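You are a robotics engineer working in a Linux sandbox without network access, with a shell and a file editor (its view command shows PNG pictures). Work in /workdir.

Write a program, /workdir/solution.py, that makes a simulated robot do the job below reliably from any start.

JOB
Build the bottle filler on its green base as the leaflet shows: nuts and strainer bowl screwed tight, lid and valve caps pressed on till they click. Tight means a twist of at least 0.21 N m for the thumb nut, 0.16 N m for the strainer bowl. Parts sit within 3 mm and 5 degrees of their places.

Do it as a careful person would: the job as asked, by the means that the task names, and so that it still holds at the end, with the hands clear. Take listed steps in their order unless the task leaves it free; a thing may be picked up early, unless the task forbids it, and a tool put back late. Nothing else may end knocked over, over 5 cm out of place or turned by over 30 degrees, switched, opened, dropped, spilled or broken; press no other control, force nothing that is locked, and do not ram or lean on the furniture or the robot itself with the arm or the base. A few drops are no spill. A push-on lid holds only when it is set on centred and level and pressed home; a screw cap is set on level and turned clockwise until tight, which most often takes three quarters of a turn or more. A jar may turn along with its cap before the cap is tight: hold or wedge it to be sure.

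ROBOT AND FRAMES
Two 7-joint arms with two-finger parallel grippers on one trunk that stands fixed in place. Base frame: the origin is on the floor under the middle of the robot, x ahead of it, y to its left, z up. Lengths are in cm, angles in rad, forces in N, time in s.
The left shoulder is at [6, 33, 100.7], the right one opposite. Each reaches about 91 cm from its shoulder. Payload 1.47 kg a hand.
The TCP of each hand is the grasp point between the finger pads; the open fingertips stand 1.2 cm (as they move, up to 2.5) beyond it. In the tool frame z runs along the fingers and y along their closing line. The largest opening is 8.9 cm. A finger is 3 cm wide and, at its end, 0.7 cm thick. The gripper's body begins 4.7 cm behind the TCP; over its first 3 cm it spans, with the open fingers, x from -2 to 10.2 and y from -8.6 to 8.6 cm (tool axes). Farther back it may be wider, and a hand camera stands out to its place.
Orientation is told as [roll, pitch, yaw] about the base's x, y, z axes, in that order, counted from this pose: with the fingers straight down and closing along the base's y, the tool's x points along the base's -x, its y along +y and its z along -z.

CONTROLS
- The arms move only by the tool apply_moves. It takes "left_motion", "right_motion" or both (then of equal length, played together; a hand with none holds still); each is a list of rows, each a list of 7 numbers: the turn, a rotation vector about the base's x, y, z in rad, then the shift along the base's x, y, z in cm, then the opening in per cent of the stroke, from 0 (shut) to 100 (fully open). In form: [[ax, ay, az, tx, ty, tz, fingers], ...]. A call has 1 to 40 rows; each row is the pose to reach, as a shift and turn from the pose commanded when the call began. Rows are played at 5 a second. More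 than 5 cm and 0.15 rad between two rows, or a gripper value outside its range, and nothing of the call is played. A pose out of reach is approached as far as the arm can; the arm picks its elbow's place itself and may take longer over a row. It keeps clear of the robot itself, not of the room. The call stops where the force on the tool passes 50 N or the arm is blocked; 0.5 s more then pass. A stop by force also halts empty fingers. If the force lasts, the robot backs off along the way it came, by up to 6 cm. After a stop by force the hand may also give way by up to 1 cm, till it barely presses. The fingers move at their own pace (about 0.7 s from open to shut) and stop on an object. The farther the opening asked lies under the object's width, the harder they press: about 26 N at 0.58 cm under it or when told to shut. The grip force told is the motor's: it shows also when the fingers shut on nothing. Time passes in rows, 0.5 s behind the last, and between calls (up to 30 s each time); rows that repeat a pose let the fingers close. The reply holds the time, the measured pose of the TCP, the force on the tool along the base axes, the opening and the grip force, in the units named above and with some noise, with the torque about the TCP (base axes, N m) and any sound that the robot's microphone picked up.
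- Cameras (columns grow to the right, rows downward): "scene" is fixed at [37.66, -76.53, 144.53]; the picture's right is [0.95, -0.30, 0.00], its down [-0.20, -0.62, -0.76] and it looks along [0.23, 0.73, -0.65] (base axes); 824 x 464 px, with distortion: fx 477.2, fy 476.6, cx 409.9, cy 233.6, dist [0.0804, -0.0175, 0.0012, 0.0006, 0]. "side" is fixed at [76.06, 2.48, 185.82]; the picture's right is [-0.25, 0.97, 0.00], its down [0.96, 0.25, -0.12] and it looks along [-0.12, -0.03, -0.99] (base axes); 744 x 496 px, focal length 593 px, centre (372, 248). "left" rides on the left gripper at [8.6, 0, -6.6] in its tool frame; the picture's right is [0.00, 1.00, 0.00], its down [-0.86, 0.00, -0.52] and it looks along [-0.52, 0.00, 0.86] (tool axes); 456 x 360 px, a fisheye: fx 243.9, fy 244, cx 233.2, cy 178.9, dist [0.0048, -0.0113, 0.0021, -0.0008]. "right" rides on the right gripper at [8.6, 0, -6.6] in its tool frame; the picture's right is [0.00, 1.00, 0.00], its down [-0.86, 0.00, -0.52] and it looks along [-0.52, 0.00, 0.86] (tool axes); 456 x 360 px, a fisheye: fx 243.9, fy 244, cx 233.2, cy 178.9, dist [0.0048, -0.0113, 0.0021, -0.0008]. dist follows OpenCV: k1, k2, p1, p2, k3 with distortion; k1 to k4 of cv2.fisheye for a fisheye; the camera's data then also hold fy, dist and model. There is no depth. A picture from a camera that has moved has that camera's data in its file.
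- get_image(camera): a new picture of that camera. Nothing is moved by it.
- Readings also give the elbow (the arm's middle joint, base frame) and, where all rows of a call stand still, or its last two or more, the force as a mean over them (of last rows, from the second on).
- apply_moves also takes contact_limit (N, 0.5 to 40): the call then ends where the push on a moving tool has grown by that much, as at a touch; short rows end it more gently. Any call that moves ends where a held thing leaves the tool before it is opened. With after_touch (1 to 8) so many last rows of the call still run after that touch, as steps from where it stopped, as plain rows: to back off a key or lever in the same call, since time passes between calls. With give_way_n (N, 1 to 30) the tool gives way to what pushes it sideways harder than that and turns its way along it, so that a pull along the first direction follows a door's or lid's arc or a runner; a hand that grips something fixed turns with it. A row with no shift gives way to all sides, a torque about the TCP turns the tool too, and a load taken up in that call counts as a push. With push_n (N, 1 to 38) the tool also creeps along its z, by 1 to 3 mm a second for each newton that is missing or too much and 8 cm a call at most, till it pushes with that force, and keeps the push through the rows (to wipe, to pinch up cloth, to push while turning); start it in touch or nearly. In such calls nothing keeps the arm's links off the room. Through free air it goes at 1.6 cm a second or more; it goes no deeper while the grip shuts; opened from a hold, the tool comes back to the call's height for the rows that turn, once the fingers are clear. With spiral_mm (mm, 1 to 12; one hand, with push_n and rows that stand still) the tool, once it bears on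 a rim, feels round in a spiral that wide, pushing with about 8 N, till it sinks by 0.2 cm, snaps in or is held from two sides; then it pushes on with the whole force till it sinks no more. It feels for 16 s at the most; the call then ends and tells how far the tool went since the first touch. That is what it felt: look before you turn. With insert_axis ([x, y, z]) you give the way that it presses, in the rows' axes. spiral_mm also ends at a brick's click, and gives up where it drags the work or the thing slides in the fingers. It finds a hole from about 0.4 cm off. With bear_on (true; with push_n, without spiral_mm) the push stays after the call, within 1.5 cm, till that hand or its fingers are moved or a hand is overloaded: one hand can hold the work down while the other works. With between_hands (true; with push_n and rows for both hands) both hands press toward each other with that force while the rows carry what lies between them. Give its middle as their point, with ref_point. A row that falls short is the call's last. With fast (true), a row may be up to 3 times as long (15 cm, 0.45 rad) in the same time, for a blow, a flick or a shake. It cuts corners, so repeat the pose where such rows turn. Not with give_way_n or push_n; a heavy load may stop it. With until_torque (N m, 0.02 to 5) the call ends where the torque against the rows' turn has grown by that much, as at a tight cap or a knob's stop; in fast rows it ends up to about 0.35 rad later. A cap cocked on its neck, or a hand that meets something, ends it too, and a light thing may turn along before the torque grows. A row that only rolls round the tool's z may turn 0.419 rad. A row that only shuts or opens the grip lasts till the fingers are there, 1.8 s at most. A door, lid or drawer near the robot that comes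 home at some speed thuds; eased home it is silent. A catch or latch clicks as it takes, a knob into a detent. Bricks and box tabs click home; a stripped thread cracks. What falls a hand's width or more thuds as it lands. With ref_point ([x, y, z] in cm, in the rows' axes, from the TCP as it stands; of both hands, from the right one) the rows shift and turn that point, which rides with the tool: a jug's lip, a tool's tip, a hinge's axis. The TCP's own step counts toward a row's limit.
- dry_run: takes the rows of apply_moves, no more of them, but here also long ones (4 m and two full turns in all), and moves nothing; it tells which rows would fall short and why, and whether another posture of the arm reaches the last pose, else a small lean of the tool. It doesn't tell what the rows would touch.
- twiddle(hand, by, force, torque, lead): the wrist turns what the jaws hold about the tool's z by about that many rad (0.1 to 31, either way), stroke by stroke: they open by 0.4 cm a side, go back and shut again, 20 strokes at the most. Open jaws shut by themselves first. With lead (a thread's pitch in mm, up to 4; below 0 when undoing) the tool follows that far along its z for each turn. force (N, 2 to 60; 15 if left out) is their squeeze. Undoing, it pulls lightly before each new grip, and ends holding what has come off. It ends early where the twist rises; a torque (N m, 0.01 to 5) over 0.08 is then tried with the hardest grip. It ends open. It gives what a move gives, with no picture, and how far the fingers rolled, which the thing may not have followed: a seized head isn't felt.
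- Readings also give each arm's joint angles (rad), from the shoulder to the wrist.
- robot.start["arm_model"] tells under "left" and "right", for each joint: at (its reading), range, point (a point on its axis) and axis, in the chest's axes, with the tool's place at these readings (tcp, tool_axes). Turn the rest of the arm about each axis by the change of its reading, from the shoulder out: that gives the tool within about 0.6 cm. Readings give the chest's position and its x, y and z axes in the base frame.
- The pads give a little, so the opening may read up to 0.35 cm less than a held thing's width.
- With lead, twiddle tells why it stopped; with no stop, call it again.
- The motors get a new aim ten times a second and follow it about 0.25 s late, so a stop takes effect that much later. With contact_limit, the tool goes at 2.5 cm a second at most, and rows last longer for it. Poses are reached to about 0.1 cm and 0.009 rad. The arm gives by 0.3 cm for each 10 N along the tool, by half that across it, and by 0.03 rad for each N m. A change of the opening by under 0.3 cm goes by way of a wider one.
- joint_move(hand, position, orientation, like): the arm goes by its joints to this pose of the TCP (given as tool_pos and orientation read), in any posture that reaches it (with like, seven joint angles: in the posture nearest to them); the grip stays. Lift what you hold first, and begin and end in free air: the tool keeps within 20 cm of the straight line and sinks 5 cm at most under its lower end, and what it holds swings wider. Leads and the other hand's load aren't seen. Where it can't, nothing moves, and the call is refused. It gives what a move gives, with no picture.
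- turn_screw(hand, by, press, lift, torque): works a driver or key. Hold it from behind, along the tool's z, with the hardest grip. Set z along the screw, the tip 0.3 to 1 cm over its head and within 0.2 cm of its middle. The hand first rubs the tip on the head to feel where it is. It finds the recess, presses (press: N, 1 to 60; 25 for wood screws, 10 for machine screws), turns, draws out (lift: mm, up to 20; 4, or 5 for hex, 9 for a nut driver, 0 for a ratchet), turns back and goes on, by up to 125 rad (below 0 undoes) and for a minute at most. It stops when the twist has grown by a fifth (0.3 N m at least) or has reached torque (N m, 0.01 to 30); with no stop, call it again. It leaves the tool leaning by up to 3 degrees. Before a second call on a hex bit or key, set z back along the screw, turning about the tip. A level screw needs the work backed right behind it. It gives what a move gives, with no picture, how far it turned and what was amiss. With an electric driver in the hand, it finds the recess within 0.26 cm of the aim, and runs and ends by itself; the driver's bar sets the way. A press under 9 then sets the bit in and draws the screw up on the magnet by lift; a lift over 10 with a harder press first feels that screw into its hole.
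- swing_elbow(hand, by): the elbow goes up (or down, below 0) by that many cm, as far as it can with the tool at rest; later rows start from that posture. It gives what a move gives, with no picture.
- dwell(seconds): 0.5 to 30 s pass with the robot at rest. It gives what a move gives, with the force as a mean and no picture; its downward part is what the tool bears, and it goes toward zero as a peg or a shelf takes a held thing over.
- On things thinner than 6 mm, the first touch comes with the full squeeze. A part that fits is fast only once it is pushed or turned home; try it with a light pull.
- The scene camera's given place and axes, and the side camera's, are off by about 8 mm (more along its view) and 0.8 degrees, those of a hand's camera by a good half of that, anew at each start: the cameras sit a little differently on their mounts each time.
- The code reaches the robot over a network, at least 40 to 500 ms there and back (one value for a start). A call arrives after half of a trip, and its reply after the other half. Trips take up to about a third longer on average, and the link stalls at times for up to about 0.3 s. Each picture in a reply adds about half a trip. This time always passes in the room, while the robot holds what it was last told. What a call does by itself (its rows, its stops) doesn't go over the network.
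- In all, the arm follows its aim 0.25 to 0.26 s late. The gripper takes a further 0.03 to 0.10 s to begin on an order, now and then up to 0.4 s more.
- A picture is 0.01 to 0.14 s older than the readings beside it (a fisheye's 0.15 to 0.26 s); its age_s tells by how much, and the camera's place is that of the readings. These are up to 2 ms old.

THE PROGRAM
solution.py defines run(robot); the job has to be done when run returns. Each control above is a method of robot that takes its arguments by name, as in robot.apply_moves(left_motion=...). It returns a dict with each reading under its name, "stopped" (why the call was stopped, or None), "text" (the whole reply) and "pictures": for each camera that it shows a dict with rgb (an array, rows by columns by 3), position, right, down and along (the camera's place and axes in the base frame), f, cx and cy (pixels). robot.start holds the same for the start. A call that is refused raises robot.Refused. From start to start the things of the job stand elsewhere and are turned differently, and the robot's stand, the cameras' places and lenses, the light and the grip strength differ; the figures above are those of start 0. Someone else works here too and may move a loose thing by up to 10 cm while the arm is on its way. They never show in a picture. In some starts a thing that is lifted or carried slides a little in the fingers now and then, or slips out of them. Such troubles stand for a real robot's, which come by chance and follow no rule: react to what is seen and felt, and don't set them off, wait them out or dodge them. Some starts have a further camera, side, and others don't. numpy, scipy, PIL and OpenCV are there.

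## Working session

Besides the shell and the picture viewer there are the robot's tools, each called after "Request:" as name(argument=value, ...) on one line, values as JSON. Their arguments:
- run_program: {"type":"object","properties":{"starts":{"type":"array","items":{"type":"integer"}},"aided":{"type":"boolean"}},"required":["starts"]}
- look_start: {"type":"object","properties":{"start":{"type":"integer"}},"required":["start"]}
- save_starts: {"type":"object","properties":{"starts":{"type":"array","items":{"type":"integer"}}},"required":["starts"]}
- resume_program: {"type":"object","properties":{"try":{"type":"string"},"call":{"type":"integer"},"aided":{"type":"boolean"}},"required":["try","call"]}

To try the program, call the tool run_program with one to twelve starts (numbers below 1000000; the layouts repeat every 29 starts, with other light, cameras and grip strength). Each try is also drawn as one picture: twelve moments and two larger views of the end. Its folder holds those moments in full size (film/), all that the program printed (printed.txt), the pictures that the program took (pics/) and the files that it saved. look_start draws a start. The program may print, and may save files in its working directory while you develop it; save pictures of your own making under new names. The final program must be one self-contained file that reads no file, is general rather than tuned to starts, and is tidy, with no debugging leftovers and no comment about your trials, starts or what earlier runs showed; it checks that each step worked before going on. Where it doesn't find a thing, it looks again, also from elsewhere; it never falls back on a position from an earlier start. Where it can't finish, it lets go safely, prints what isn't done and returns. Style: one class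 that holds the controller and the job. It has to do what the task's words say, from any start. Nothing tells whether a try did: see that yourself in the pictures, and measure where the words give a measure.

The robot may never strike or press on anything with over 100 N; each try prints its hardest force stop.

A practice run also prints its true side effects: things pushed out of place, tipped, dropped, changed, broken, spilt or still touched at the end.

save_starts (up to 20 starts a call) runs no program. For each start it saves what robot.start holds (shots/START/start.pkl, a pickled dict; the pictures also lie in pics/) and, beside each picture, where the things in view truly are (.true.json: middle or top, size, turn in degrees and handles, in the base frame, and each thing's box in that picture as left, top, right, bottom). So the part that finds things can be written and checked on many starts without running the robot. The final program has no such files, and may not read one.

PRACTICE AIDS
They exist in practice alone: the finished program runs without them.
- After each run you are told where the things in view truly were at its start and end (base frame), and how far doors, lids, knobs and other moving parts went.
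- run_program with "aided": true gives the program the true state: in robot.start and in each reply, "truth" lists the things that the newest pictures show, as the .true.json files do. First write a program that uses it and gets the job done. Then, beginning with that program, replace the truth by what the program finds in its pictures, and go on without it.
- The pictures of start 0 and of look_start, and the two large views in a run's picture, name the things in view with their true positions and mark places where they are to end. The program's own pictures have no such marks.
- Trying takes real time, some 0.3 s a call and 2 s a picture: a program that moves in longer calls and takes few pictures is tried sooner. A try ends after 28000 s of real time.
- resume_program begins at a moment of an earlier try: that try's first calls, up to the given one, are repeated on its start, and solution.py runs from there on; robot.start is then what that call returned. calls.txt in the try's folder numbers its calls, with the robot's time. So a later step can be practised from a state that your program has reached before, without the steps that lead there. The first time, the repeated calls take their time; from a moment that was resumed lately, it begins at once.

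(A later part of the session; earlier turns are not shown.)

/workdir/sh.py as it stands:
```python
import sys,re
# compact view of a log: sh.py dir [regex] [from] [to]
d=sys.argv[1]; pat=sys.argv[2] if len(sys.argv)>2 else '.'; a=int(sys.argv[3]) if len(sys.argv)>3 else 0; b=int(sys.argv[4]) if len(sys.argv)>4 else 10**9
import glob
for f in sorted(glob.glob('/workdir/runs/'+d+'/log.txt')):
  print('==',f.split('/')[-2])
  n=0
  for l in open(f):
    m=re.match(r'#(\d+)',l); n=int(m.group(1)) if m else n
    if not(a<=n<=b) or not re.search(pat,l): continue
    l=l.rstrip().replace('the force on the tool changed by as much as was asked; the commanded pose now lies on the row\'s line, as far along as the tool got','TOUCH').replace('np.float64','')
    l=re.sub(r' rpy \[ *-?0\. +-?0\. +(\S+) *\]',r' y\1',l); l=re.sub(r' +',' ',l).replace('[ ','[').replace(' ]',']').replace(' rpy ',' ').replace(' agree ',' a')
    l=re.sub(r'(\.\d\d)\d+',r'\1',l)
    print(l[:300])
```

Request:
run_program(starts=[16,17,18,21], aided=true)

```text
start 16: the program ran to its end; ended at 1662 s after 640 calls; force stops 0; side effects: none; picture: runs/017_start16/film.png
truly, at the start (base frame, cm): drip pan middle [56.0, 33.6, 74.9], turned -89.0 degrees; bottle nest middle [65.1, 33.5, 75.4], turned -86.0 degrees; sample bottle middle [78.1, 39.9, 78.1], turned -74.0 degrees; sample bottle middle [81.0, 22.0, 78.1], turned -59.0 degrees; sample bottle middle [72.1, 24.5, 78.1], turned -118.0 degrees; filler column middle [73.0, -22.5, 83.1], turned -90.0 degrees; filler column middle [73.0, -27.7, 83.1], turned -90.0 degrees; manifold middle [56.6, 3.7, 75.9], turned -98.0 degrees; filling spout middle [73.0, -32.7, 79.3], turned -90.0 degrees; filling spout middle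 [73.0, -37.5, 79.3], turned -90.0 degrees; filling spout middle [73.0, -42.3, 79.3], turned -90.0 degrees; strainer middle [55.7, -28.1, 75.9], turned -90.0 degrees; thumb nut middle [86.5, 8.7, 74.8], turned -71.0 degrees; thumb nut middle [82.2, -0.9, 74.8], turned -61.0 degrees; valve cap middle [67.6, -22.3, 75.0], turned -82.0 degrees; valve cap middle [61.9, -31.9, 75.0], turned -71.0 degrees
truly, at the end (base frame, cm): drip pan middle [69.6, -2.4, 75.9], turned -90.0 degrees; bottle nest middle [69.7, -2.4, 76.8], turned -90.0 degrees; sample bottle middle [69.8, -8.0, 79.9], turned -104.0 degrees; sample bottle middle [69.7, 3.0, 79.9], turned -120.0 degrees; sample bottle middle [69.7, -2.5, 79.9], turned -159.0 degrees; filler column middle [69.5, -12.5, 83.5], turned -91.0 degrees; filler column middle [69.5, 14.5, 83.5], turned 179.0 degrees; manifold middle [69.5, 1.0, 89.9], turned -90.0 degrees; filling spout middle [69.5, 3.0, 88.9], turned -89.0 degrees; filling spout middle [69.6, -2.6, 88.9], turned -100.0 degrees; filling spout middle [69.6, -8.0, 88.9], turned -89.0 degrees; strainer middle [69.4, 8.8, 94.4], turned -36.0 degrees; thumb nut middle [69.5, 14.5, 91.4], turned -92.0 degrees; thumb nut middle [69.5, -12.5, 91.4], turned -79.0 degrees; valve cap middle [69.6, -8.0, 93.0], turned -9.0 degrees; valve cap middle [69.5, 3.0, 93.0], turned 1.0 degrees
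The bottle nest slipped out of the fingers.
cpu 154.837090782 sim 1661.5 calls 640

start 17: the program ran to its end; ended at 1419 s after 625 calls; force stops 0; side effects: none; picture: runs/017_start17/film.png
truly, at the start (base frame, cm): drip pan middle [54.8, 31.3, 74.9], turned -89.0 degrees; bottle nest middle [65.4, 34.6, 75.4], turned -92.0 degrees; sample bottle middle [74.0, 36.8, 78.1], turned -111.0 degrees; sample bottle middle [81.5, 21.3, 78.1], turned -69.0 degrees; sample bottle middle [74.2, 23.8, 78.1], turned -69.0 degrees; filler column middle [73.0, -22.5, 83.1], turned -90.0 degrees; filler column middle [73.0, -27.7, 83.1], turned -90.0 degrees; manifold middle [55.4, 5.8, 75.9], turned -85.0 degrees; filling spout middle [73.0, -32.7, 79.3], turned -90.0 degrees; filling spout middle [73.0, -37.5, 79.3], turned -90.0 degrees; filling spout middle [73.0, -42.3, 79.3], turned -90.0 degrees; strainer middle [54.3, -31.8, 75.9], turned -99.0 degrees; thumb nut middle [81.1, 14.3, 74.8], turned -73.0 degrees; thumb nut middle [80.5, -0.4, 74.8], turned -90.0 degrees; valve cap middle [65.4, -22.4, 75.0], turned -83.0 degrees; valve cap middle [60.8, -32.8, 75.0], turned -110.0 degrees
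truly, at the end (base frame, cm): drip pan middle [69.6, -2.6, 75.9], turned -90.0 degrees; bottle nest middle [69.7, -2.6, 76.8], turned 90.0 degrees; sample bottle middle [69.8, -8.0, 79.9], turned -142.0 degrees; sample bottle middle [69.8, 2.9, 79.9], turned -129.0 degrees; sample bottle middle [69.8, -2.6, 79.9], turned -109.0 degrees; filler column middle [69.6, -12.4, 83.5], turned -91.0 degrees; filler column middle [69.5, 14.5, 83.5], turned 179.0 degrees; manifold middle [69.7, 1.0, 89.9], turned -90.0 degrees; filling spout middle [69.7, 3.0, 88.9], turned -91.0 degrees; filling spout middle [69.7, -2.5, 88.9], turned -100.0 degrees; filling spout middle [69.7, -8.1, 88.9], turned -50.0 degrees; strainer middle [69.7, 8.8, 94.4], turned -71.0 degrees; thumb nut middle [69.6, 14.5, 91.4], turned -105.0 degrees; thumb nut middle [69.6, -12.4, 91.4], turned -111.0 degrees; valve cap middle [69.7, 3.0, 93.0], turned -15.0 degrees; valve cap middle [69.7, -2.5, 93.0], turned -79.0 degrees
cpu 142.665971774 sim 1419.4 calls 625

start 18: the program ran to its end; ended at 1545 s after 634 calls; force stops 0; side effects: none; picture: runs/017_start18/film.png
truly, at the start (base frame, cm): drip pan middle [57.8, 33.9, 74.9], turned -100.0 degrees; bottle nest middle [66.7, 30.3, 75.4], turned -96.0 degrees; sample bottle middle [70.9, 42.6, 78.1], turned -75.0 degrees; sample bottle middle [79.8, 30.0, 78.1], turned -97.0 degrees; sample bottle middle [74.2, 22.0, 78.1], turned -105.0 degrees; filler column middle [73.0, -22.5, 83.1], turned -90.0 degrees; filler column middle [73.0, -27.7, 83.1], turned -90.0 degrees; manifold middle [58.7, 4.8, 75.9], turned -83.0 degrees; filling spout middle [73.0, -32.7, 79.3], turned -90.0 degrees; filling spout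 middle [73.0, -37.5, 79.3], turned -90.0 degrees; filling spout middle [73.0, -42.3, 79.3], turned -90.0 degrees; strainer middle [56.8, -30.1, 75.9], turned -81.0 degrees; thumb nut middle [80.1, 10.8, 74.8], turned -104.0 degrees; thumb nut middle [81.1, 4.4, 74.8], turned -88.0 degrees; valve cap middle [63.5, -23.1, 75.0], turned -76.0 degrees; valve cap middle [65.4, -31.5, 75.0], turned -115.0 degrees
truly, at the end (base frame, cm): drip pan middle [69.4, -2.6, 75.9], turned -90.0 degrees; bottle nest middle [69.5, -2.7, 76.8], turned -90.0 degrees; sample bottle middle [69.5, -8.2, 79.9], turned -105.0 degrees; sample bottle middle [69.5, 2.8, 79.9], turned -157.0 degrees; sample bottle middle [69.5, -2.7, 79.9], turned -144.0 degrees; filler column middle [69.5, -12.5, 83.5], turned -91.0 degrees; filler column middle [69.5, 14.5, 83.5], turned 180.0 degrees; manifold middle [69.5, 1.0, 89.9], turned -90.0 degrees; filling spout middle [69.6, 3.0, 88.9], turned -90.0 degrees; filling spout middle [69.6, -2.5, 88.9], turned -100.0 degrees; filling spout middle [69.6, -8.0, 88.9], turned -90.0 degrees; strainer middle [69.5, 8.7, 94.4], turned -51.0 degrees; thumb nut middle [69.5, 14.5, 91.4], turned -131.0 degrees; thumb nut middle [69.5, -12.5, 91.4], turned -135.0 degrees; valve cap middle [69.6, 3.0, 93.0], turned -27.0 degrees; valve cap middle [69.6, -8.0, 93.0], turned -74.0 degrees
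cpu 155.103736011 sim 1545.3 calls 634

start 21: the program ran to its end; ended at 203 s after 125 calls; force stops 0; side effects: none; picture: runs/017_start21/film.png
truly, at the start (base frame, cm): drip pan middle [56.2, 31.0, 74.9], turned -93.0 degrees; bottle nest middle [66.0, 34.4, 75.4], turned -82.0 degrees; sample bottle middle [79.1, 40.6, 78.1], turned -73.0 degrees; sample bottle middle [73.7, 34.2, 78.1], turned -107.0 degrees; sample bottle middle [76.3, 22.5, 78.1], turned -95.0 degrees; filler column middle [73.0, -22.5, 83.1], turned -90.0 degrees; filler column middle [73.0, -27.7, 83.1], turned -90.0 degrees; manifold middle [58.8, 5.2, 75.9], turned -85.0 degrees; filling spout middle [73.0, -32.7, 79.3], turned -90.0 degrees; filling spout middle [73.0, -37.5, 79.3], turned -90.0 degrees; filling spout middle [73.0, -42.3, 79.3], turned -90.0 degrees; strainer middle [59.8, -31.1, 75.9], turned -101.0 degrees; thumb nut middle [80.1, 14.5, 74.8], turned -80.0 degrees; thumb nut middle [78.2, -0.1, 74.8], turned -118.0 degrees; valve cap middle [63.9, -18.0, 75.0], turned -123.0 degrees; valve cap middle [63.6, -23.5, 75.0], turned -82.0 degrees
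truly, at the end (base frame, cm): drip pan middle [56.2, 31.0, 74.9], turned -93.0 degrees; bottle nest middle [66.0, 34.4, 75.4], turned -82.0 degrees; sample bottle middle [79.1, 40.6, 78.1], turned -73.0 degrees; sample bottle middle [73.7, 34.2, 78.1], turned -107.0 degrees; sample bottle middle [76.3, 22.5, 78.1], turned -95.0 degrees; filler column middle [73.0, -22.5, 83.1], turned -90.0 degrees; filler column middle [73.0, -27.7, 83.1], turned -90.0 degrees; manifold middle [58.8, 5.2, 75.9], turned -85.0 degrees; filling spout middle [73.0, -32.7, 79.3], turned -90.0 degrees; filling spout middle [73.0, -37.5, 79.3], turned -90.0 degrees; filling spout middle [73.0, -42.3, 79.3], turned -90.0 degrees; strainer middle [59.8, -31.1, 75.9], turned -101.0 degrees; thumb nut middle [80.1, 14.5, 74.8], turned -80.0 degrees; thumb nut middle [78.2, -0.1, 74.8], turned -118.0 degrees; valve cap middle [63.9, -18.0, 75.0], turned -123.0 degrees; valve cap middle [63.6, -23.5, 75.0], turned -82.0 degrees
Trace Traceback (most recent call last):
  File "solution.py", line 1445, in run
    exec(code, {**globals(), "j": j})
    ~~~~^^^^^^^^^^^^^^^^^^^^^^^^^^^^^
  File "<string>", line 1, in <module>
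  File "solution.py", line 1359, in work
    self.build()
    ~~~~~~~~~~^^
  File "solution.py", line 1352, in build
    step()
    ~~~~^^
  File "solution.py", line 910, in survey
    self.search(views, LOOSE)
    ~~~~~~~~~~~^^^^^^^^^^^^^^
  File "solution.py", line 881, in search
    raise RuntimeError("can't find the " + ", ".join(lacking))
RuntimeError: can't find the manifold

cpu 35.84940987 sim 202.8 calls 125
```

View /workdir/runs/017_start17/film.png

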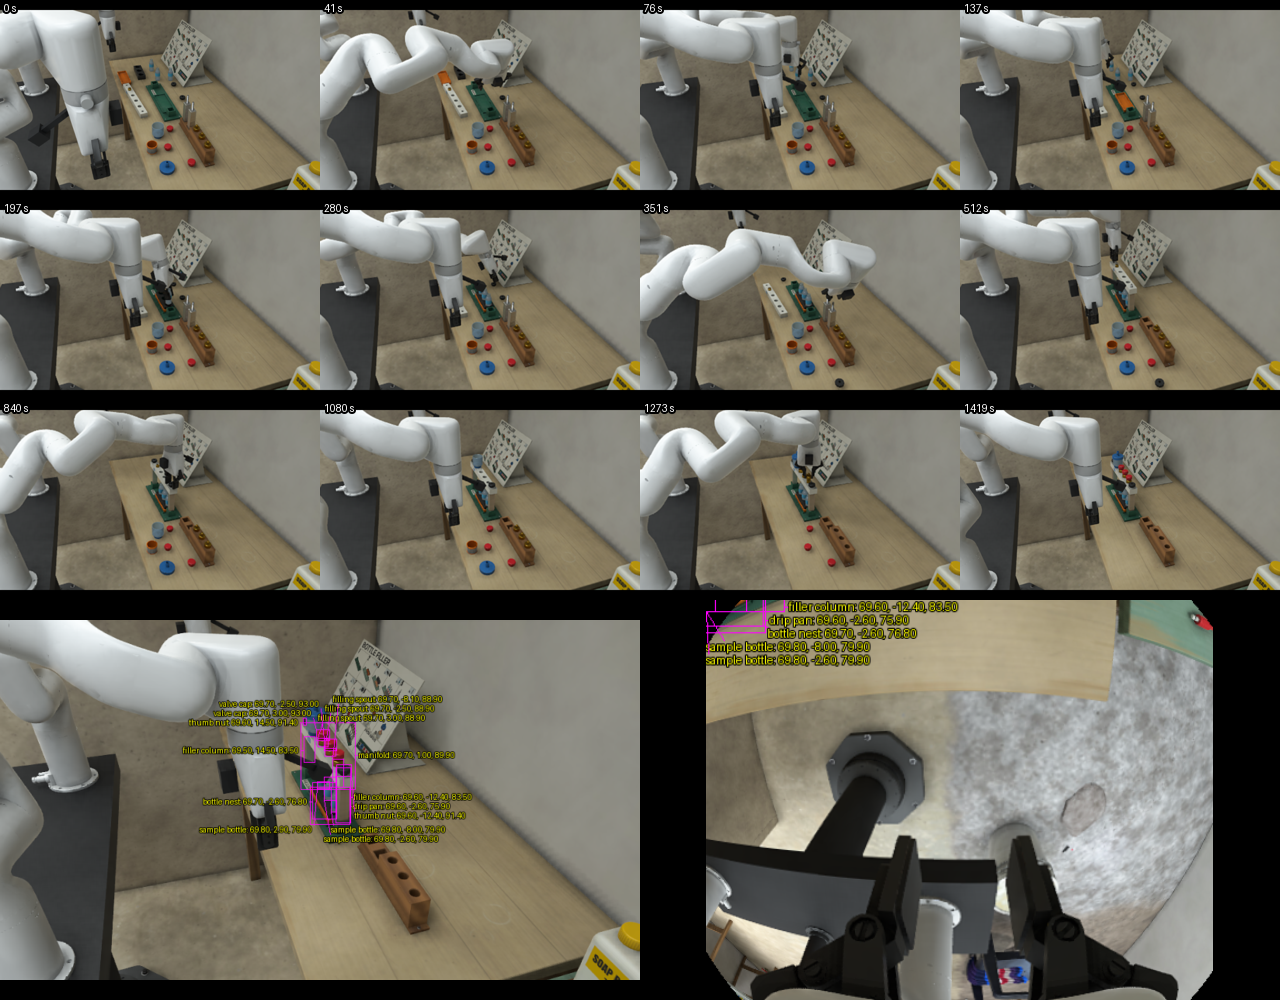

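```bash
cd /workdir; grep -n "manifold" runs/017_start17/log.txt | tail -3 | cut -c1-100; python3 sh.py 017_start17 . 290 700 | grep -v confirm | cut -c1-230
```

```text
110:#288 462s down manifold [69.55  1.02 87.96] rpy [ 0.1  0.1 -0.4] {T[ 0.05 -0.02  4.84] y0 t0} [ 
111:#289 462s held manifold [69.55  1.02 87.96] rpy [ 0.1  0.1 -0.4] {T[ 0.05 -0.12  0.04] y0 t0} 3.
112:#293 466s placed manifold [69.55  1.02 87.98] rpy [ 0.   0.  -0.3] {T[ 0.05 -0.12  0.02] y0 t0} 
== 017_start17
#293 466s placed manifold [69.55 1.02 87.98] y-0.3 {T[0.05 -0.12 0.02] y0 t0} [[69.64 0.94 87.98] y-0.2 a0.79 n 218] [[69.65 0.93 88.14] [1.1 -0.3 -0.2] a0.85 n 217] [69.53 1.04 87.98] y-0.3
#293 466s plan left thumb nut [65.62 25.5 73.98] y0. {T[0.08 0. -0.03] y17 t0} [65.62 25.5 76.75] ytr [180. 0. 0.] [69.61 14.56 93.3] ytr [180. 0. 0.] 10.60
#297 474s pick left thumb nut [65.76 25.51 73.98] y0. {T[-0.06 -0.01 -0.03] y17 t0}
#302 480s gripped 3.03 thumb nut [65.76 25.63 73.98] [0.2 -0. 0.] {T[-0.06 -0.12 0.07] y16 t1} [[65.64 25.6 73.93] [0.2 1.3 0.] a0.69 n 72]
#304 482s held thumb nut [65.56 25.5 75.5] [0.1 0.1 0.1] {T[0.14 0. 0.05] y16 t1} 3.03 [0. -0.36 -0. -0.04 0. 0.03] 1.00
#307 487s held thumb nut [67.6 20.08 93.42] [0.1 0.1 0.1] {T[0.1 0.02 0.03] y16 t1} 3.03 [-0. -0.31 -0. -0.05 -0. 0.05] 0.95
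#310 492s held thumb nut [69.61 14.57 92.81] [0.1 0.1 0.1] {T[0.09 0.03 0.04] y16 t1} 3.03 [0. -0.44 -0. -0.05 -0. 0.04] 0.94
#312 > stopped in row 6 (left hand): TOUCH
#312 495s down thumb nut [69.69 14.54 91.95] [0.1 -0.1 -0.] {T[0.01 0.06 0.9] y16 t1} [0.11 -0.09 0.01 0.08 -0.02 1.42] [-0.2, -0.1, 0.6]
#313 495s held thumb nut [69.69 14.54 91.95] [0.1 -0.1 -0.] {T[0.11 0.06 0.1] y16 t1} 3.03 [0. -0.36 0. -0.04 0. 0.03] 0.91
#314 > the left tool went since the first touch: [-0.47, 0.14, 0.01]
#314 512s felt thumb nut [69.24 14.68 91.97] [-0.2 -0.5 -0.1] {T[0.57 -0.08 0.08] y16 t1} [-0.17 -0.49 -0.06 -0.37 0.12 1.44] [0.8, -0.9, 6.5]
#315 512s held thumb nut [69.24 14.68 91.97] [-0.2 -0.5 -0.1] {T[0.17 0.02 0.08] y16 t1} 3.03 [0. -0.21 -0. -0.03 -0. 0.02] 0.92
#317 513s held thumb nut [69.16 14.83 92.18] [0.1 -0.2 0.] {T[0.15 -0.03 0.07] y16 t1} 3.03 [0. -0.62 0. -0.06 -0. 0.05] 0.89
#319 > stopped in row 6 (left hand): TOUCH
#319 516s down thumb nut [69.45 14.55 91.32] [0.1 0.4 -0.] {T[-0.15 0.25 0.93] y16 t1} [0.11 0.42 0.01 -0.16 -0.01 0.79] [-0.2, -0.4, 0.1]
#320 516s held thumb nut [69.45 14.55 91.32] [0.1 0.4 -0.] {T[0.15 0.05 0.03] y16 t0} 3.03 [-0. -0.3 -0. -0.06 -0.01 0.07] 0.85
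#321 > fingers rolled: 13.99 | strokes: 6
#321 569s twiddle [69.5 14.56 93.88] ytr [98.1 -0.3 0.2] 4.48
#323 > fingers rolled: 13.99 | strokes: 6
#323 623s twiddle [69.44 14.56 93.55] ytr [15.7 0.1 -0.2] 4.48
#325 > fingers rolled: 9.84 | strokes: 6 | stopped: the twist at the wrist rose to the torque asked for
#325 680s twiddle [69.49 14.49 93.41] ytr [151.5 0. -0.7] 4.49
#327 > fingers rolled: 0.01 | strokes: 2 | stopped: the twist at the wrist rose to the torque asked for
#327 692s twiddle [69.62 14.42 93.39] ytr [149.6 0.2 0.1] 4.50
#329 694s screwed thumb nut [69.45 14.55 90.53] [0.1 0.4 -0.] {T[0.05 -0.05 0.02] y-16 t0} [[69.54 14.55 90.53] [0.1 0.4 -0.] a0.72 n 96]
#333 698s placed thumb nut [69.45 14.55 90.53] y-0. {T[0.05 -0.05 0.02] y-16 t0} [[69.52 14.53 90.53] y-0. a0.67 n 94] [[69.57 14.53 90.55] [0. -2.6 -0.] a0.82 n 94] [69.61 14.56 90.53] y-0.
#333 698s plan right thumb nut [65.59 -52.05 73.98] y0. {T[0.01 0.05 -0.03] y-1 t0} [65.59 -52.05 76.75] ytr [180. 0. 0.] [69.45 -12.48 93.3] ytr [180. 0. 0.] 10.67
#338 706s pick right thumb nut [65.62 -52.04 73.98] y0. {T[-0.02 0.04 -0.03] y-1 t0}
#343 712s gripped 3.10 thumb nut [65.62 -52.06 73.98] [-0.1 0. 0.1] {T[-0.02 0.06 -0.03] y-1 t0} [[65.65 -52.07 74.] [-0.1 -3. 0.1] a0.88 n 74]
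#345 713s held thumb nut [65.51 -52.06 75.51] [-0.2 0.1 0.1] {T[-0.01 -0.04 0.04] y-1 t0} 3.10 [0. -0.17 0. -0.02 0. 0.02] 1.00
#348 720s held thumb nut [68.82 -18.49 93.47] [-0.2 0.1 -0.1] {T[0.08 -0.01 -0.02] y-1 t0} 3.10 [-0. -0.04 0. -0.05 -0. 0.04] 0.97
#351 725s held thumb nut [69.5 -12.46 92.72] [-0.1 0.1 0.] {T[0.1 -0.04 0.03] y-1 t0} 3.10 [-0. -0.05 0. -0.04 -0. 0.03] 0.99
#353 > stopped in row 10 (right hand): TOUCH
#353 728s down thumb nut [69.51 -12.48 91.29] [-0.1 0. 0.] {T[0.09 -0.02 1.46] y-1 t0} [-0.06 0.01 0.05 0.06 0.01 0.75] [0.2, 0.1, -0.2]
#354 728s held thumb nut [69.51 -12.48 91.29] [-0.1 0. 0.] {T[0.09 -0.02 0.06] y-1 t0} 3.10 [-0. -0.34 0. -0.04 -0. 0.03] 0.93
#355 > fingers rolled: 13.99 | strokes: 6
#355 780s twiddle [69.53 -12.43 93.79] ytr [97.6 1.1 -0.3] 4.57
#357 > fingers rolled: 13.99 | strokes: 6
#357 840s twiddle [69.49 -12.44 93.55] ytr [195.3 0.3 -0.9] 4.57
#359 > fingers rolled: 10.01 | strokes: 6 | stopped: the twist at the wrist rose to the torque asked for
#359 888s twiddle [69.52 -12.42 93.33] ytr [207.4 0.5 -0.] 4.58
#361 > fingers rolled: 0.01 | strokes: 2 | stopped: the twist at the wrist rose to the torque asked for
#361 901s twiddle [69.65 -12.36 93.32] ytr [203.2 -0.2 -0.1] 4.48
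#363 903s screwed thumb nut [69.51 -12.48 90.53] [-0.1 0. 0.] {T[-0.01 0.08 0.02] y-22 t0} [[69.43 -12.47 90.39] [-0.1 0. 0.] a0.71 n 96]
#367 906s placed thumb nut [69.51 -12.48 90.53] y-0. {T[-0.01 0.08 0.02] y-22 t0} [[69.53 -12.42 90.53] y-0. a0.63 n 94] [[69.5 -12.42 90.47] [0.1 -2.2 -0.] a0.76 n 94] [69.45 -12.48 90.53] y-0.
#367 906s plan right strainer bowl [59.38 -24.1 73.98] y0. [59.38 -24.1 78.61] ytr [160. 0. 0.] [56.5 -12. 78.61] ytr [150. 0. 0.] 6.56
#370 914s pick right strainer bowl [59.32 -24.15 73.98] y0.
#375 921s gripped 5.11 strainer bowl [59.33 -24.13 73.98] [-0.1 0. -0.4] [[59.37 -24.17 74.08] [0.1 0.4 -0.4] a0.84 n 180]
#377 922s held strainer bowl [59.29 -24.12 75.54] [-0.1 0.1 -0.4] 5.11 [0. -0.03 0. -0.01 0. 0.] 0.98
#380 925s held strainer bowl [58.12 -19.28 76.64] [-0.1 0.2 -4.] 5.11 [0. -0.04 0. -0.01 0. 0.] 0.94
#383 930s held strainer bowl [56.47 -12.04 74.89] [-0.2 -0.1 -10.1] 5.11 [-0. 0.11 0. -0.01 0. 0.02] 0.88
#385 > stopped in row 5 (right hand): TOUCH
#385 933s down strainer bowl [56.56 -11.99 74.02] [-0.2 -0.1 -10.1] [-0.17 -0.06 -0.11 0.06 0.01 0.04] [-0.1, -0.2, 0.7]
#386 933s held strainer bowl [56.56 -11.99 74.02] [-0.2 -0.1 -10.1] 5.11 [-0. 0.09 0. -0. 0. 0.02] 0.88
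#390 937s placed strainer bowl [56.56 -11.99 73.98] y0. [[56.65 -12.08 73.98] y0. a0.72 n 216] [[56.76 -12.08 74.03] [0.1 -1. -0.] a0.76 n 216] [56.5 -12. 73.98] y0.
#390 937s plan left strainer bowl [56.6 -12.03 73.98] y0. [56.6 -12.03 78.61] ytr [90. 0. 0.] [69.64 8.58 95.16] ytr [89.7 0. 0.] 11.96
#395 946s pick left strainer bowl [56.63 -12. 73.98] y0.
#400 952s gripped 5.15 strainer bowl [56.84 -12. 73.98] [0. -0.2 -0.] [[56.8 -12.07 74.11] [0.4 -0.2 -0.] a0.80 n 183]
#402 954s held strainer bowl [56.65 -12.02 75.41] [0. -0.1 0.] 5.15 [-0. -0.01 0. -0. 0. -0.] 1.00
#405 959s held strainer bowl [65.72 4.83 93.43] [-0.1 -0.1 0.] 5.15 [-0. -0.06 -0. -0.01 0. -0.01] 0.97
#408 964s held strainer bowl [69.66 8.67 92.6] [0. -0.1 0.] 5.15 [-0. -0.11 -0. -0. 0. -0.01] 0.95
#410 > stopped in row 6 (left hand): TOUCH
#410 966s down strainer bowl [69.61 8.6 91.78] y-0.5 [0.03 -0. -0.16 -0.02 0.02 1.24] [-0.7, -0.1, 0.1]
#411 966s held strainer bowl [69.61 8.6 91.78] y-0.5 5.15 [0. -0.09 0. -0. 0. -0.01] 0.93
#412 > the left tool went since the first touch: [-0.05, 0.32, -0.66] | stopped in row 2 (left hand): it sank and bears again, or is held from two sides; the commanded pose is now the measured one
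#412 972s felt strainer bowl [69.56 8.91 91.1] [-0.1 0. -0.5] [-0.09 0. -0.16 -0.07 0.33 0.56] [-0.1, 0.2, 0.8]
#413 972s held strainer bowl [69.56 8.91 91.1] [-0.1 0. -0.5] 5.15 [-0. -0.07 0. 0.01 0. -0.02] 0.94
#414 > fingers rolled: 13.99 | strokes: 6
#414 1021s twiddle [69.52 8.74 95.51] ytr [7.4 -0.4 0.6] 6.49
#416 > fingers rolled: 4.69 | strokes: 4 | stopped: the twist at the wrist rose to the torque asked for
#416 1056s twiddle [69.61 8.71 95.35] ytr [150.4 0. 0.3] 6.46
#418 > fingers rolled: 0.01 | strokes: 2 | stopped: the twist at the wrist rose to the torque asked for
#418 1068s twiddle [69.5 8.78 95.32] ytr [148.2 0.1 0.] 6.45
#420 1069s screwed strainer bowl [69.56 8.91 90.53] [-0.1 0. -0.5] [[69.75 8.81 90.74] [-0.1 0. -0.5] a0.72 n 224]
#424 1073s placed strainer bowl [69.56 8.91 90.53] y-0.3 [[69.64 8.79 90.53] y-0.3 a0.69 n 215] [[69.74 8.78 90.64] [-0.1 -0.5 -0.3] a0.75 n 214] [69.64 8.58 90.53] y-0.3
#424 1073s plan right strainer [54.44 -31.75 73.98] y0. {T[-0.14 -0.05 0.02] y-9 t0} [54.05 -31.75 79.44] ytr [180. 25. 0.] [69.27 8.66 99.09] ytr [209.7 25. 0.] 10.48
#429 1084s pick right strainer [54.42 -31.78 73.98] y0. {T[-0.12 -0.02 0.02] y-9 t0}
#434 1089s gripped 4.40 strainer [54.42 -31.8 73.98] [0.1 -0. 0.2] {T[-0.12 -0. 0.02] y-9 t0} [[54.33 -31.81 74.03] [0.1 1.7 0.2] a0.86 n 153]
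#436 1091s held strainer [54.32 -31.75 75.44] [0.1 0.1 0.3] {T[-0.03 -0.04 0.06] y-9 t0} 4.40 [-0. -0.03 0. -0.01 -0. 0.01] 0.95
#440 1099s held strainer [69.49 8.86 99.49] [-0.2 0. 29.6] {T[0.01 0.03 0.11] y21 t0} 4.40 [0. -0.32 -0. -0.04 -0. 0.01] 0.86
#443 1102s held strainer [69.59 8.85 97.28] [-0.2 0. 29.6] {T[0.01 -0.06 0.02] y21 t0} 4.40 [0. -0.71 -0. -0.07 -0. 0.02] 0.86
#445 > stopped in row 20 (right hand): TOUCH
#445 1108s down strainer [69.54 8.89 93.84] [-0.2 0.1 29.7] {T[0.07 -0.09 3.46] y21 t0} [-0.22 -0.03 0.07 -0.07 0.04 0.21] [0.3, 0.7, -0.3]
#446 1108s held strainer [69.54 8.89 93.84] [-0.2 0.1 29.7] {T[-0.03 0.01 0.06] y21 t0} 4.40 [0. -0.55 -0. -0.05 -0. 0.01] 0.88
#450 1112s placed strainer [69.54 8.89 92.23] y-0.3 {T[0.06 -0.09 0.27] y19 t0} [[69.54 8.89 92.23] y-0.3 a0.00 n 0] [[69.54 8.89 92.23] y-0.3 a0.00 n 0] [69.6 8.85 93.63] y-0.3
#450 1112s plan right lid [57.28 -42.06 73.98] y0. [56.98 -42.11 76.8] ytr [190. 25. 0.] [69.34 8.7 98.25] ytr [209.7 25. 0.] 10.47
#453 1119s pick right lid [57.24 -42.16 73.98] y0.
#458 1125s gripped 5.80 lid [57.26 -42.28 73.98] [0.1 0. -0.] [[57.28 -42.28 74.] [0.4 -1.8 -0.] a0.77 n 152]
#460 1127s held lid [57.14 -42.21 75.47] [0. 0.1 -0.1] 5.80 [0. -0.29 -0. -0.04 0. 0.02] 0.92
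#464 1136s held lid [69.63 8.78 99.39] [0.1 0.1 19.7] 5.80 [-0. 0.25 -0. 0.02 -0. -0.] 0.75
#467 1139s held lid [69.56 8.83 97.36] [0.1 0.1 19.7] 5.80 [-0. 0.19 0. -0. -0. 0.] 0.75
#469 > stopped in row 12 (right hand): TOUCH
#469 1143s down lid [69.61 8.79 95.69] [0.2 -0. 19.7] [0.16 0.03 0.01 0.01 -0.06 0.26] [-0.6, 0.1, 0.6]
#470 1143s held lid [69.61 8.79 95.69] [0.2 -0. 19.7] 5.80 [0. -0.21 0. -0.02 -0. 0.01] 0.75
#471 > heard: snap
#471 1147s pressed lid [69.82 8.84 95.57] [0.4 -1.1 19.6] [0.22 -0.01 0.13] [-2.8, -2.0, 15.6]
#472 1147s held lid [69.82 8.84 95.57] [0.4 -1.1 19.6] 5.80 [-0. -1.79 0. -0.03 0.01 -0.02] 0.77
#476 1152s placed lid [69.82 8.84 95.43] y-0.3 [[69.81 8.79 95.43] y-0.3 a0.74 n 166] [[69.84 8.82 95.67] [-0.1 0.8 -0.3] a0.81 n 166] [69.6 8.85 95.43] y-0.3
#476 1152s plan right spout [73.09 -32.58 74.98] y0. {T[-0.09 -0.12 0.02] y0 t0} [73.01 -33.02 84.12] ytr [260. 25. 0.] [69.52 2.54 93.67] ytr [259.7 25. 0.] 12.21
#479 1165s pick right spout [73.12 -32.57 74.98] y0. {T[-0.12 -0.13 0.02] y0 t0}
#484 1171s gripped 2.58 spout [73.18 -32.58 74.98] y0.1 {T[-0.08 -0.12 0.02] y0 t0} [[73.17 -32.7 74.85] [-0.6 0.1 0.1] a0.92 n 60]
#486 1174s held spout [73.11 -32.68 82.47] [-0.1 0.1 0.1] {T[-0.02 -0.03 0.03] y0 t0} 2.58 [0. -0.08 -0. -0. -0. -0.03] 0.93
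#489 1180s held spout [68.37 2.31 95.36] [0.1 -0.2 -0.4] {T[-0.05 -0.01 0.04] y0 t0} 2.58 [-0. -0.02 0. 0. -0. -0.02] 0.93
#492 1184s held spout [69.59 2.95 91.39] [0.1 -0.2 -0.4] {T[0.03 -0.05 0.01] y0 t0} 2.58 [0. 0.08 0. 0. -0. -0.] 0.91
#495 > stopped in row 14 (right hand): TOUCH
#495 1194s down spout [69.64 3.03 84.56] [0.1 -0.2 -0.4] {T[-0.02 -0.13 6.84] y0 t0} [0.05 -0.22 -0.02 0.04 0.05 0.03] [-0.5, -1.2, 1.5]
#496 1194s held spout [69.64 3.03 84.56] [0.1 -0.2 -0.4] {T[-0.02 -0.03 0.04] y0 t0} 2.58 [-0. 0.66 0. 0.08 -0. 0.01] 0.91
#500 1197s placed spout [69.64 3.03 84.53] y-0.3 {T[-0.04 -0.03 0.07] y0 t0} [[69.72 3.02 84.53] y-0.3 a0.89 n 84] [[69.74 2.96 84.51] [-0.4 -0.2 -0.3] a0.89 n 84] [69.6 2.98 84.53] y-0.3
#500 1197s plan right spout [73.09 -37.38 74.98] y0. {T[-0.09 -0.12 0.02] y0 t0} [73.01 -37.62 84.02] ytr [250. 15. 0.] [69.44 -2.74 93.57] ytr [239.7 15. 0.] 9.45
#503 1207s pick right spout [73.13 -37.39 74.98] y0. {T[-0.13 -0.11 0.02] y0 t0}
#508 1213s gripped 2.58 spout [73.18 -37.41 74.98] y0. {T[-0.08 -0.09 0.02] y0 t0} [[73.14 -37.52 75.03] [-1. 0.4 0.] a0.87 n 60]
#510 1215s held spout [73.06 -37.46 82.45] [-0.1 0.1 0.] {T[-0.07 -0.04 0.05] y0 t0} 2.58 [0. 0.29 0. 0. 0. 0.04] 0.84
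#513 1223s held spout [69.19 -2.73 93.38] [-0. -0.2 -10.5] {T[-0.08 -0.07 0.02] y-11 t0} 2.58 [0. 0.22 -0. 0. 0. 0.03] 0.84
#516 1225s held spout [69.53 -2.62 91.27] [-0.1 -0.1 -10.5] {T[-0.03 -0.09 0.03] y-11 t0} 2.58 [-0. 0.05 -0. -0.04 0. 0.04] 0.89
#519 > stopped in row 15 (right hand): TOUCH
#519 1235s down spout [69.63 -2.46 84.55] [-0.1 0.1 -10.5] {T[-0.04 5.46 0.05] y0 t0} [-0.06 0.1 -0.14 0.06 0.06 0.02] [-0.9, -0.4, -0.4]
#520 1235s held spout [69.63 -2.46 84.55] [-0.1 0.1 -10.5] {T[-0.04 -0.04 0.05] y-11 t0} 2.58 [-0. 0.75 0. 0.06 0. 0.06] 0.91
#524 1239s placed spout [69.63 -2.46 84.53] y-0.3 {T[-0.03 -0.04 0.07] y-11 t0} [[69.7 -2.49 84.53] y-0.3 a0.86 n 84] [[69.76 -2.46 84.67] [-0.2 -0.2 -0.3] a0.88 n 84] [69.57 -2.52 84.53] y-0.3
#524 1239s plan right spout [73.09 -42.18 74.98] y0. {T[-0.09 -0.12 0.02] y0 t0} [72.95 -42.26 83.94] ytr [210. 10. 0.] [69.48 -8.18 93.49] ytr [249.7 10. 0.] 9.45
#527 1247s pick right spout [73.13 -42.23 74.98] y0. {T[-0.13 -0.07 0.02] y0 t0}
#532 1254s gripped 2.58 spout [73.15 -42.27 74.98] [0.2 0.1 -0.] {T[-0.16 -0.02 0.02] y0 t0} [[73.22 -42.23 75.02] [0.2 0.2 -0.] a0.88 n 59]
#534 1256s held spout [73.03 -42.26 82.45] [0.1 0.2 -0.1] {T[0.06 -0.03 0.05] y0 t0} 2.58 [-0. -0.34 -0. -0.13 -0. 0.05] 0.93
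#537 1264s held spout [68.95 -8.25 93.43] y39.5 {T[-0.05 -0.05 0.07] y39 t0} 2.58 [0. -0.58 -0. -0.11 0. -0.01] 0.98
#540 1266s held spout [69.56 -7.99 91.34] [0. 0.2 39.6] {T[0.03 -0.02 0.06] y39 t0} 2.58 [-0. -0.56 0. -0.09 0. -0.04] 0.89
#543 > stopped in row 14 (right hand): TOUCH
#543 1276s down spout [69.51 -8.06 84.58] [0. 0.2 39.5] {T[0.08 5.55 0.02] y-11 t0} [-0.11 0.16 -0.16 -0.03 -0.04 0.05] [0.1, -0.8, 1.6]
#544 1276s held spout [69.51 -8.06 84.58] [0. 0.2 39.5] {T[-0.02 -0.05 0.02] y39 t0} 2.58 [0. -0.18 -0. -0.07 -0. 0.02] 0.93
#548 1280s placed spout [69.51 -8.06 84.53] y-0.3 {T[-0.01 -0.04 0.07] y39 t0} [[69.63 -8.03 84.53] y-0.3 a0.87 n 85] [[69.66 -8.09 84.59] [-0.7 -0.1 -0.3] a0.87 n 85] [69.54 -8.02 84.53] y-0.3
#548 1280s plan right valve cap [65.54 -22.32 73.98] y0. {T[-0.14 -0.08 0.02] y7 t0} [65.2 -22.38 77.32] ytr [190. 20. 0.] [69.62 2.68 95.27] ytr [259.7 20. 0.] 12.25
#551 1297s pick right valve cap [65.54 -22.37 73.98] y0. {T[-0.14 -0.03 0.02] y7 t0}
#556 1303s gripped 2.99 valve cap [65.55 -22.43 73.98] [-0.1 -0. 0.3] {T[-0.05 0.03 0.02] y7 t0} [[65.58 -22.43 73.87] [0.1 -1.5 0.3] a0.88 n 51]
#558 1304s held valve cap [65.47 -22.46 75.42] [-0.2 0.1 0.2] {T[0.02 -0.04 0.08] y7 t0} 2.99 [-0. -1.48 0. -0.14 -0. 0.06] 0.81
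#561 1311s held valve cap [68.58 0.13 96.45] [0. -0.2 62.7] {T[-0.08 -0.03 0.05] y69 t0} 2.99 [-0. -0.65 0. -0.1 0.01 0.07] 0.83
#564 1315s held valve cap [69.62 3.03 93.93] [0. -0.2 69.5] {T[-0.02 -0.03 0.07] y76 t0} 2.99 [0. 0.57 -0. -0.04 -0. 0.06] 0.81
#566 > heard: snap | stopped in row 12 (right hand): TOUCH
#566 1319s down valve cap [69.64 3.01 91.97] [0.1 -0.2 69.5] {T[-0.04 -0.01 2.03] y76 t0} [0.2 0.07 -0.12 -0.04 -0.01 0.03] [-0.3, 0.2, 0.2]
#567 1319s held valve cap [69.64 3.01 91.97] [0.1 -0.2 69.5] {T[-0.04 -0.01 0.03] y76 t0} 2.99 [-0. 0.52 -0. 0.01 0. 0.01] 0.81
#568 1324s pressed valve cap [69.87 3.07 91.87] [-0.5 -1. 69.4] {T[-0.26 -0.06 0.13] y76 t0} [0.19 0.05 -0.06] [-3.8, -2.6, 16.6]
#569 1324s held valve cap [69.87 3.07 91.87] [-0.5 -1. 69.4] {T[-0.06 -0.06 0.13] y76 t1} 2.99 [0. -0.21 -0. 0.01 0. -0.07] 0.75
#573 1328s placed valve cap [69.87 3.07 91.93] y-0.3 {T[-0.17 -0.07 0.07] y75 t0} [[69.85 3.07 91.93] y-0.3 a0.76 n 72] [[69.84 2.98 91.75] [0.1 -0. -0.3] a0.79 n 72] [69.68 3.02 91.93] y-0.3
#573 1328s plan right valve cap [60.87 -32.74 73.98] y0. {T[-0.07 -0.06 0.02] y-20 t0} [60.73 -32.83 77.17] ytr [210. 10. 0.] [69.58 -2.62 95.12] ytr [239.7 10. 0.] 9.42
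#576 1341s pick right valve cap [60.88 -32.7 73.98] y0. {T[-0.08 -0.1 0.02] y-20 t0}
#581 1346s gripped 2.94 valve cap [60.93 -32.78 73.98] [-0.1 -0. -0.] {T[-0.13 -0.02 0.02] y-20 t0} [[60.9 -32.81 73.92] [0.1 -0.4 -0.] a0.89 n 56]
#583 1348s held valve cap [60.76 -32.82 75.49] [-0.2 0. -0.] {T[-0.06 -0.08 0.01] y-20 t0} 2.94 [0. -0.89 -0. -0.11 -0. 0.08] 0.86
#586 1355s held valve cap [69.03 -2.71 96.52] [0. 0.2 29.5] {T[-0.04 0.01 -0.02] y10 t0} 2.94 [0. -0.27 -0. -0.11 -0. 0.09] 0.95
#589 1358s held valve cap [69.6 -2.47 93.96] [0. 0.2 29.5] {T[-0.01 -0.03 0.04] y10 t0} 2.94 [0. 0.04 -0. -0.09 -0. 0.08] 0.89
#591 > heard: snap | stopped in row 12 (right hand): TOUCH
#591 1362s down valve cap [69.61 -2.5 91.99] [0. 0.2 29.5] {T[-0.01 -0. 2.01] y10 t0} [-0.09 0.18 -0.13 -0.05 -0.02 0.06] [-1.4, -0.6, 0.8]
#592 1362s held valve cap [69.61 -2.5 91.99] [0. 0.2 29.5] {T[-0.01 -0. 0.01] y10 t0} 2.94 [-0. 0.54 -0. -0.03 -0. 0.05] 0.80
#593 1366s pressed valve cap [69.87 -2.43 91.86] [0. -0.9 29.6] {T[-0.26 -0.06 0.14] y10 t0} [0.21 0.05 -0.07] [-2.1, -1.7, 18.2]
#594 1366s held valve cap [69.87 -2.43 91.86] [0. -0.9 29.6] {T[-0.06 -0.06 0.14] y11 t1} 2.94 [-0. -1.38 -0. -0.04 -0. -0.1] 0.86
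#598 1371s placed valve cap [69.87 -2.43 91.93] y-0.3 {T[-0.17 -0.07 0.07] y11 t0} [[69.82 -2.43 91.93] y-0.3 a0.77 n 79] [[69.83 -2.41 91.97] [0.1 0.2 -0.3] a0.73 n 77] [69.66 -2.48 91.93] y-0.3
#598 1371s plan right valve cap [66.76 -42.99 73.98] y0. [66.6 -43.02 77.17] ytr [190. 10. 0.] [69.54 -8.21 95.12] ytr [259.7 10. 0.] 9.15
#601 1383s pick right valve cap [66.74 -43.07 73.98] y0.
#606 1389s gripped 2.96 valve cap [66.74 -43.11 73.98] y0.2 [[66.76 -43.11 73.94] [-0. 0.1 0.2] a1.00 n 18]
#608 1390s held valve cap [66.66 -43.04 75.46] [-0. 0.1 0.2] 2.96 [0. -0.49 -0. 0.02 -0. -0.01] 1.00
#611 1398s held valve cap [69.57 -8.05 96.37] [-0.1 0.1 69.5] {T[0.13 5.55 -4.37] y11 t0} 2.96 [0. -0.93 -0. 0.06 -0.01 -0.03] 1.00
#614 1401s held valve cap [69.54 -8.01 93.88] [-0.1 0. 69.5] {T[0.16 5.51 -1.88] y11 t0} 2.96 [-0. -1.29 0. 0.07 0. -0.06] 0.95
#616 > heard: snap | stopped in row 12 (right hand): TOUCH
#616 1405s down valve cap [69.57 -8.05 91.98] y69.5 {T[0.13 5.55 0.02] y11 t0} [-0.04 0.01 -0.16 0. -0. 0.04] [-1.2, 0.3, -0.4]
#617 1405s held valve cap [69.57 -8.05 91.98] y69.5 {T[0.13 5.55 0.02] y11 t0} 2.96 [0. -1.36 -0. 0.07 0. -0.08] 1.00
#618 1410s pressed valve cap [69.84 -7.97 91.66] [-0.8 -0.6 69.5] {T[-0.12 5.48 0.34] y11 t0} [0.27 0.07 -0.27] [-2.9, -1.3, 17.8]
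#619 1410s held valve cap [69.84 -7.97 91.66] [-0.8 -0.6 69.5] {T[-0.02 5.48 0.34] y11 t1} 2.96 [0. -1.48 -0. -0.03 0. -0.32] 0.95
#623 1415s placed valve cap [69.88 -8.03 91.93] y-0.3 {T[-0.18 5.53 0.07] y11 t0} [[69.81 -8.05 91.93] y-0.3 a0.79 n 80] [[69.81 -8.1 91.87] [-0.3 -0.2 -0.3] a0.76 n 79] [69.57 -8.04 91.93] y-0.3
cpu 142.66 sim 1419.4 calls 625
```

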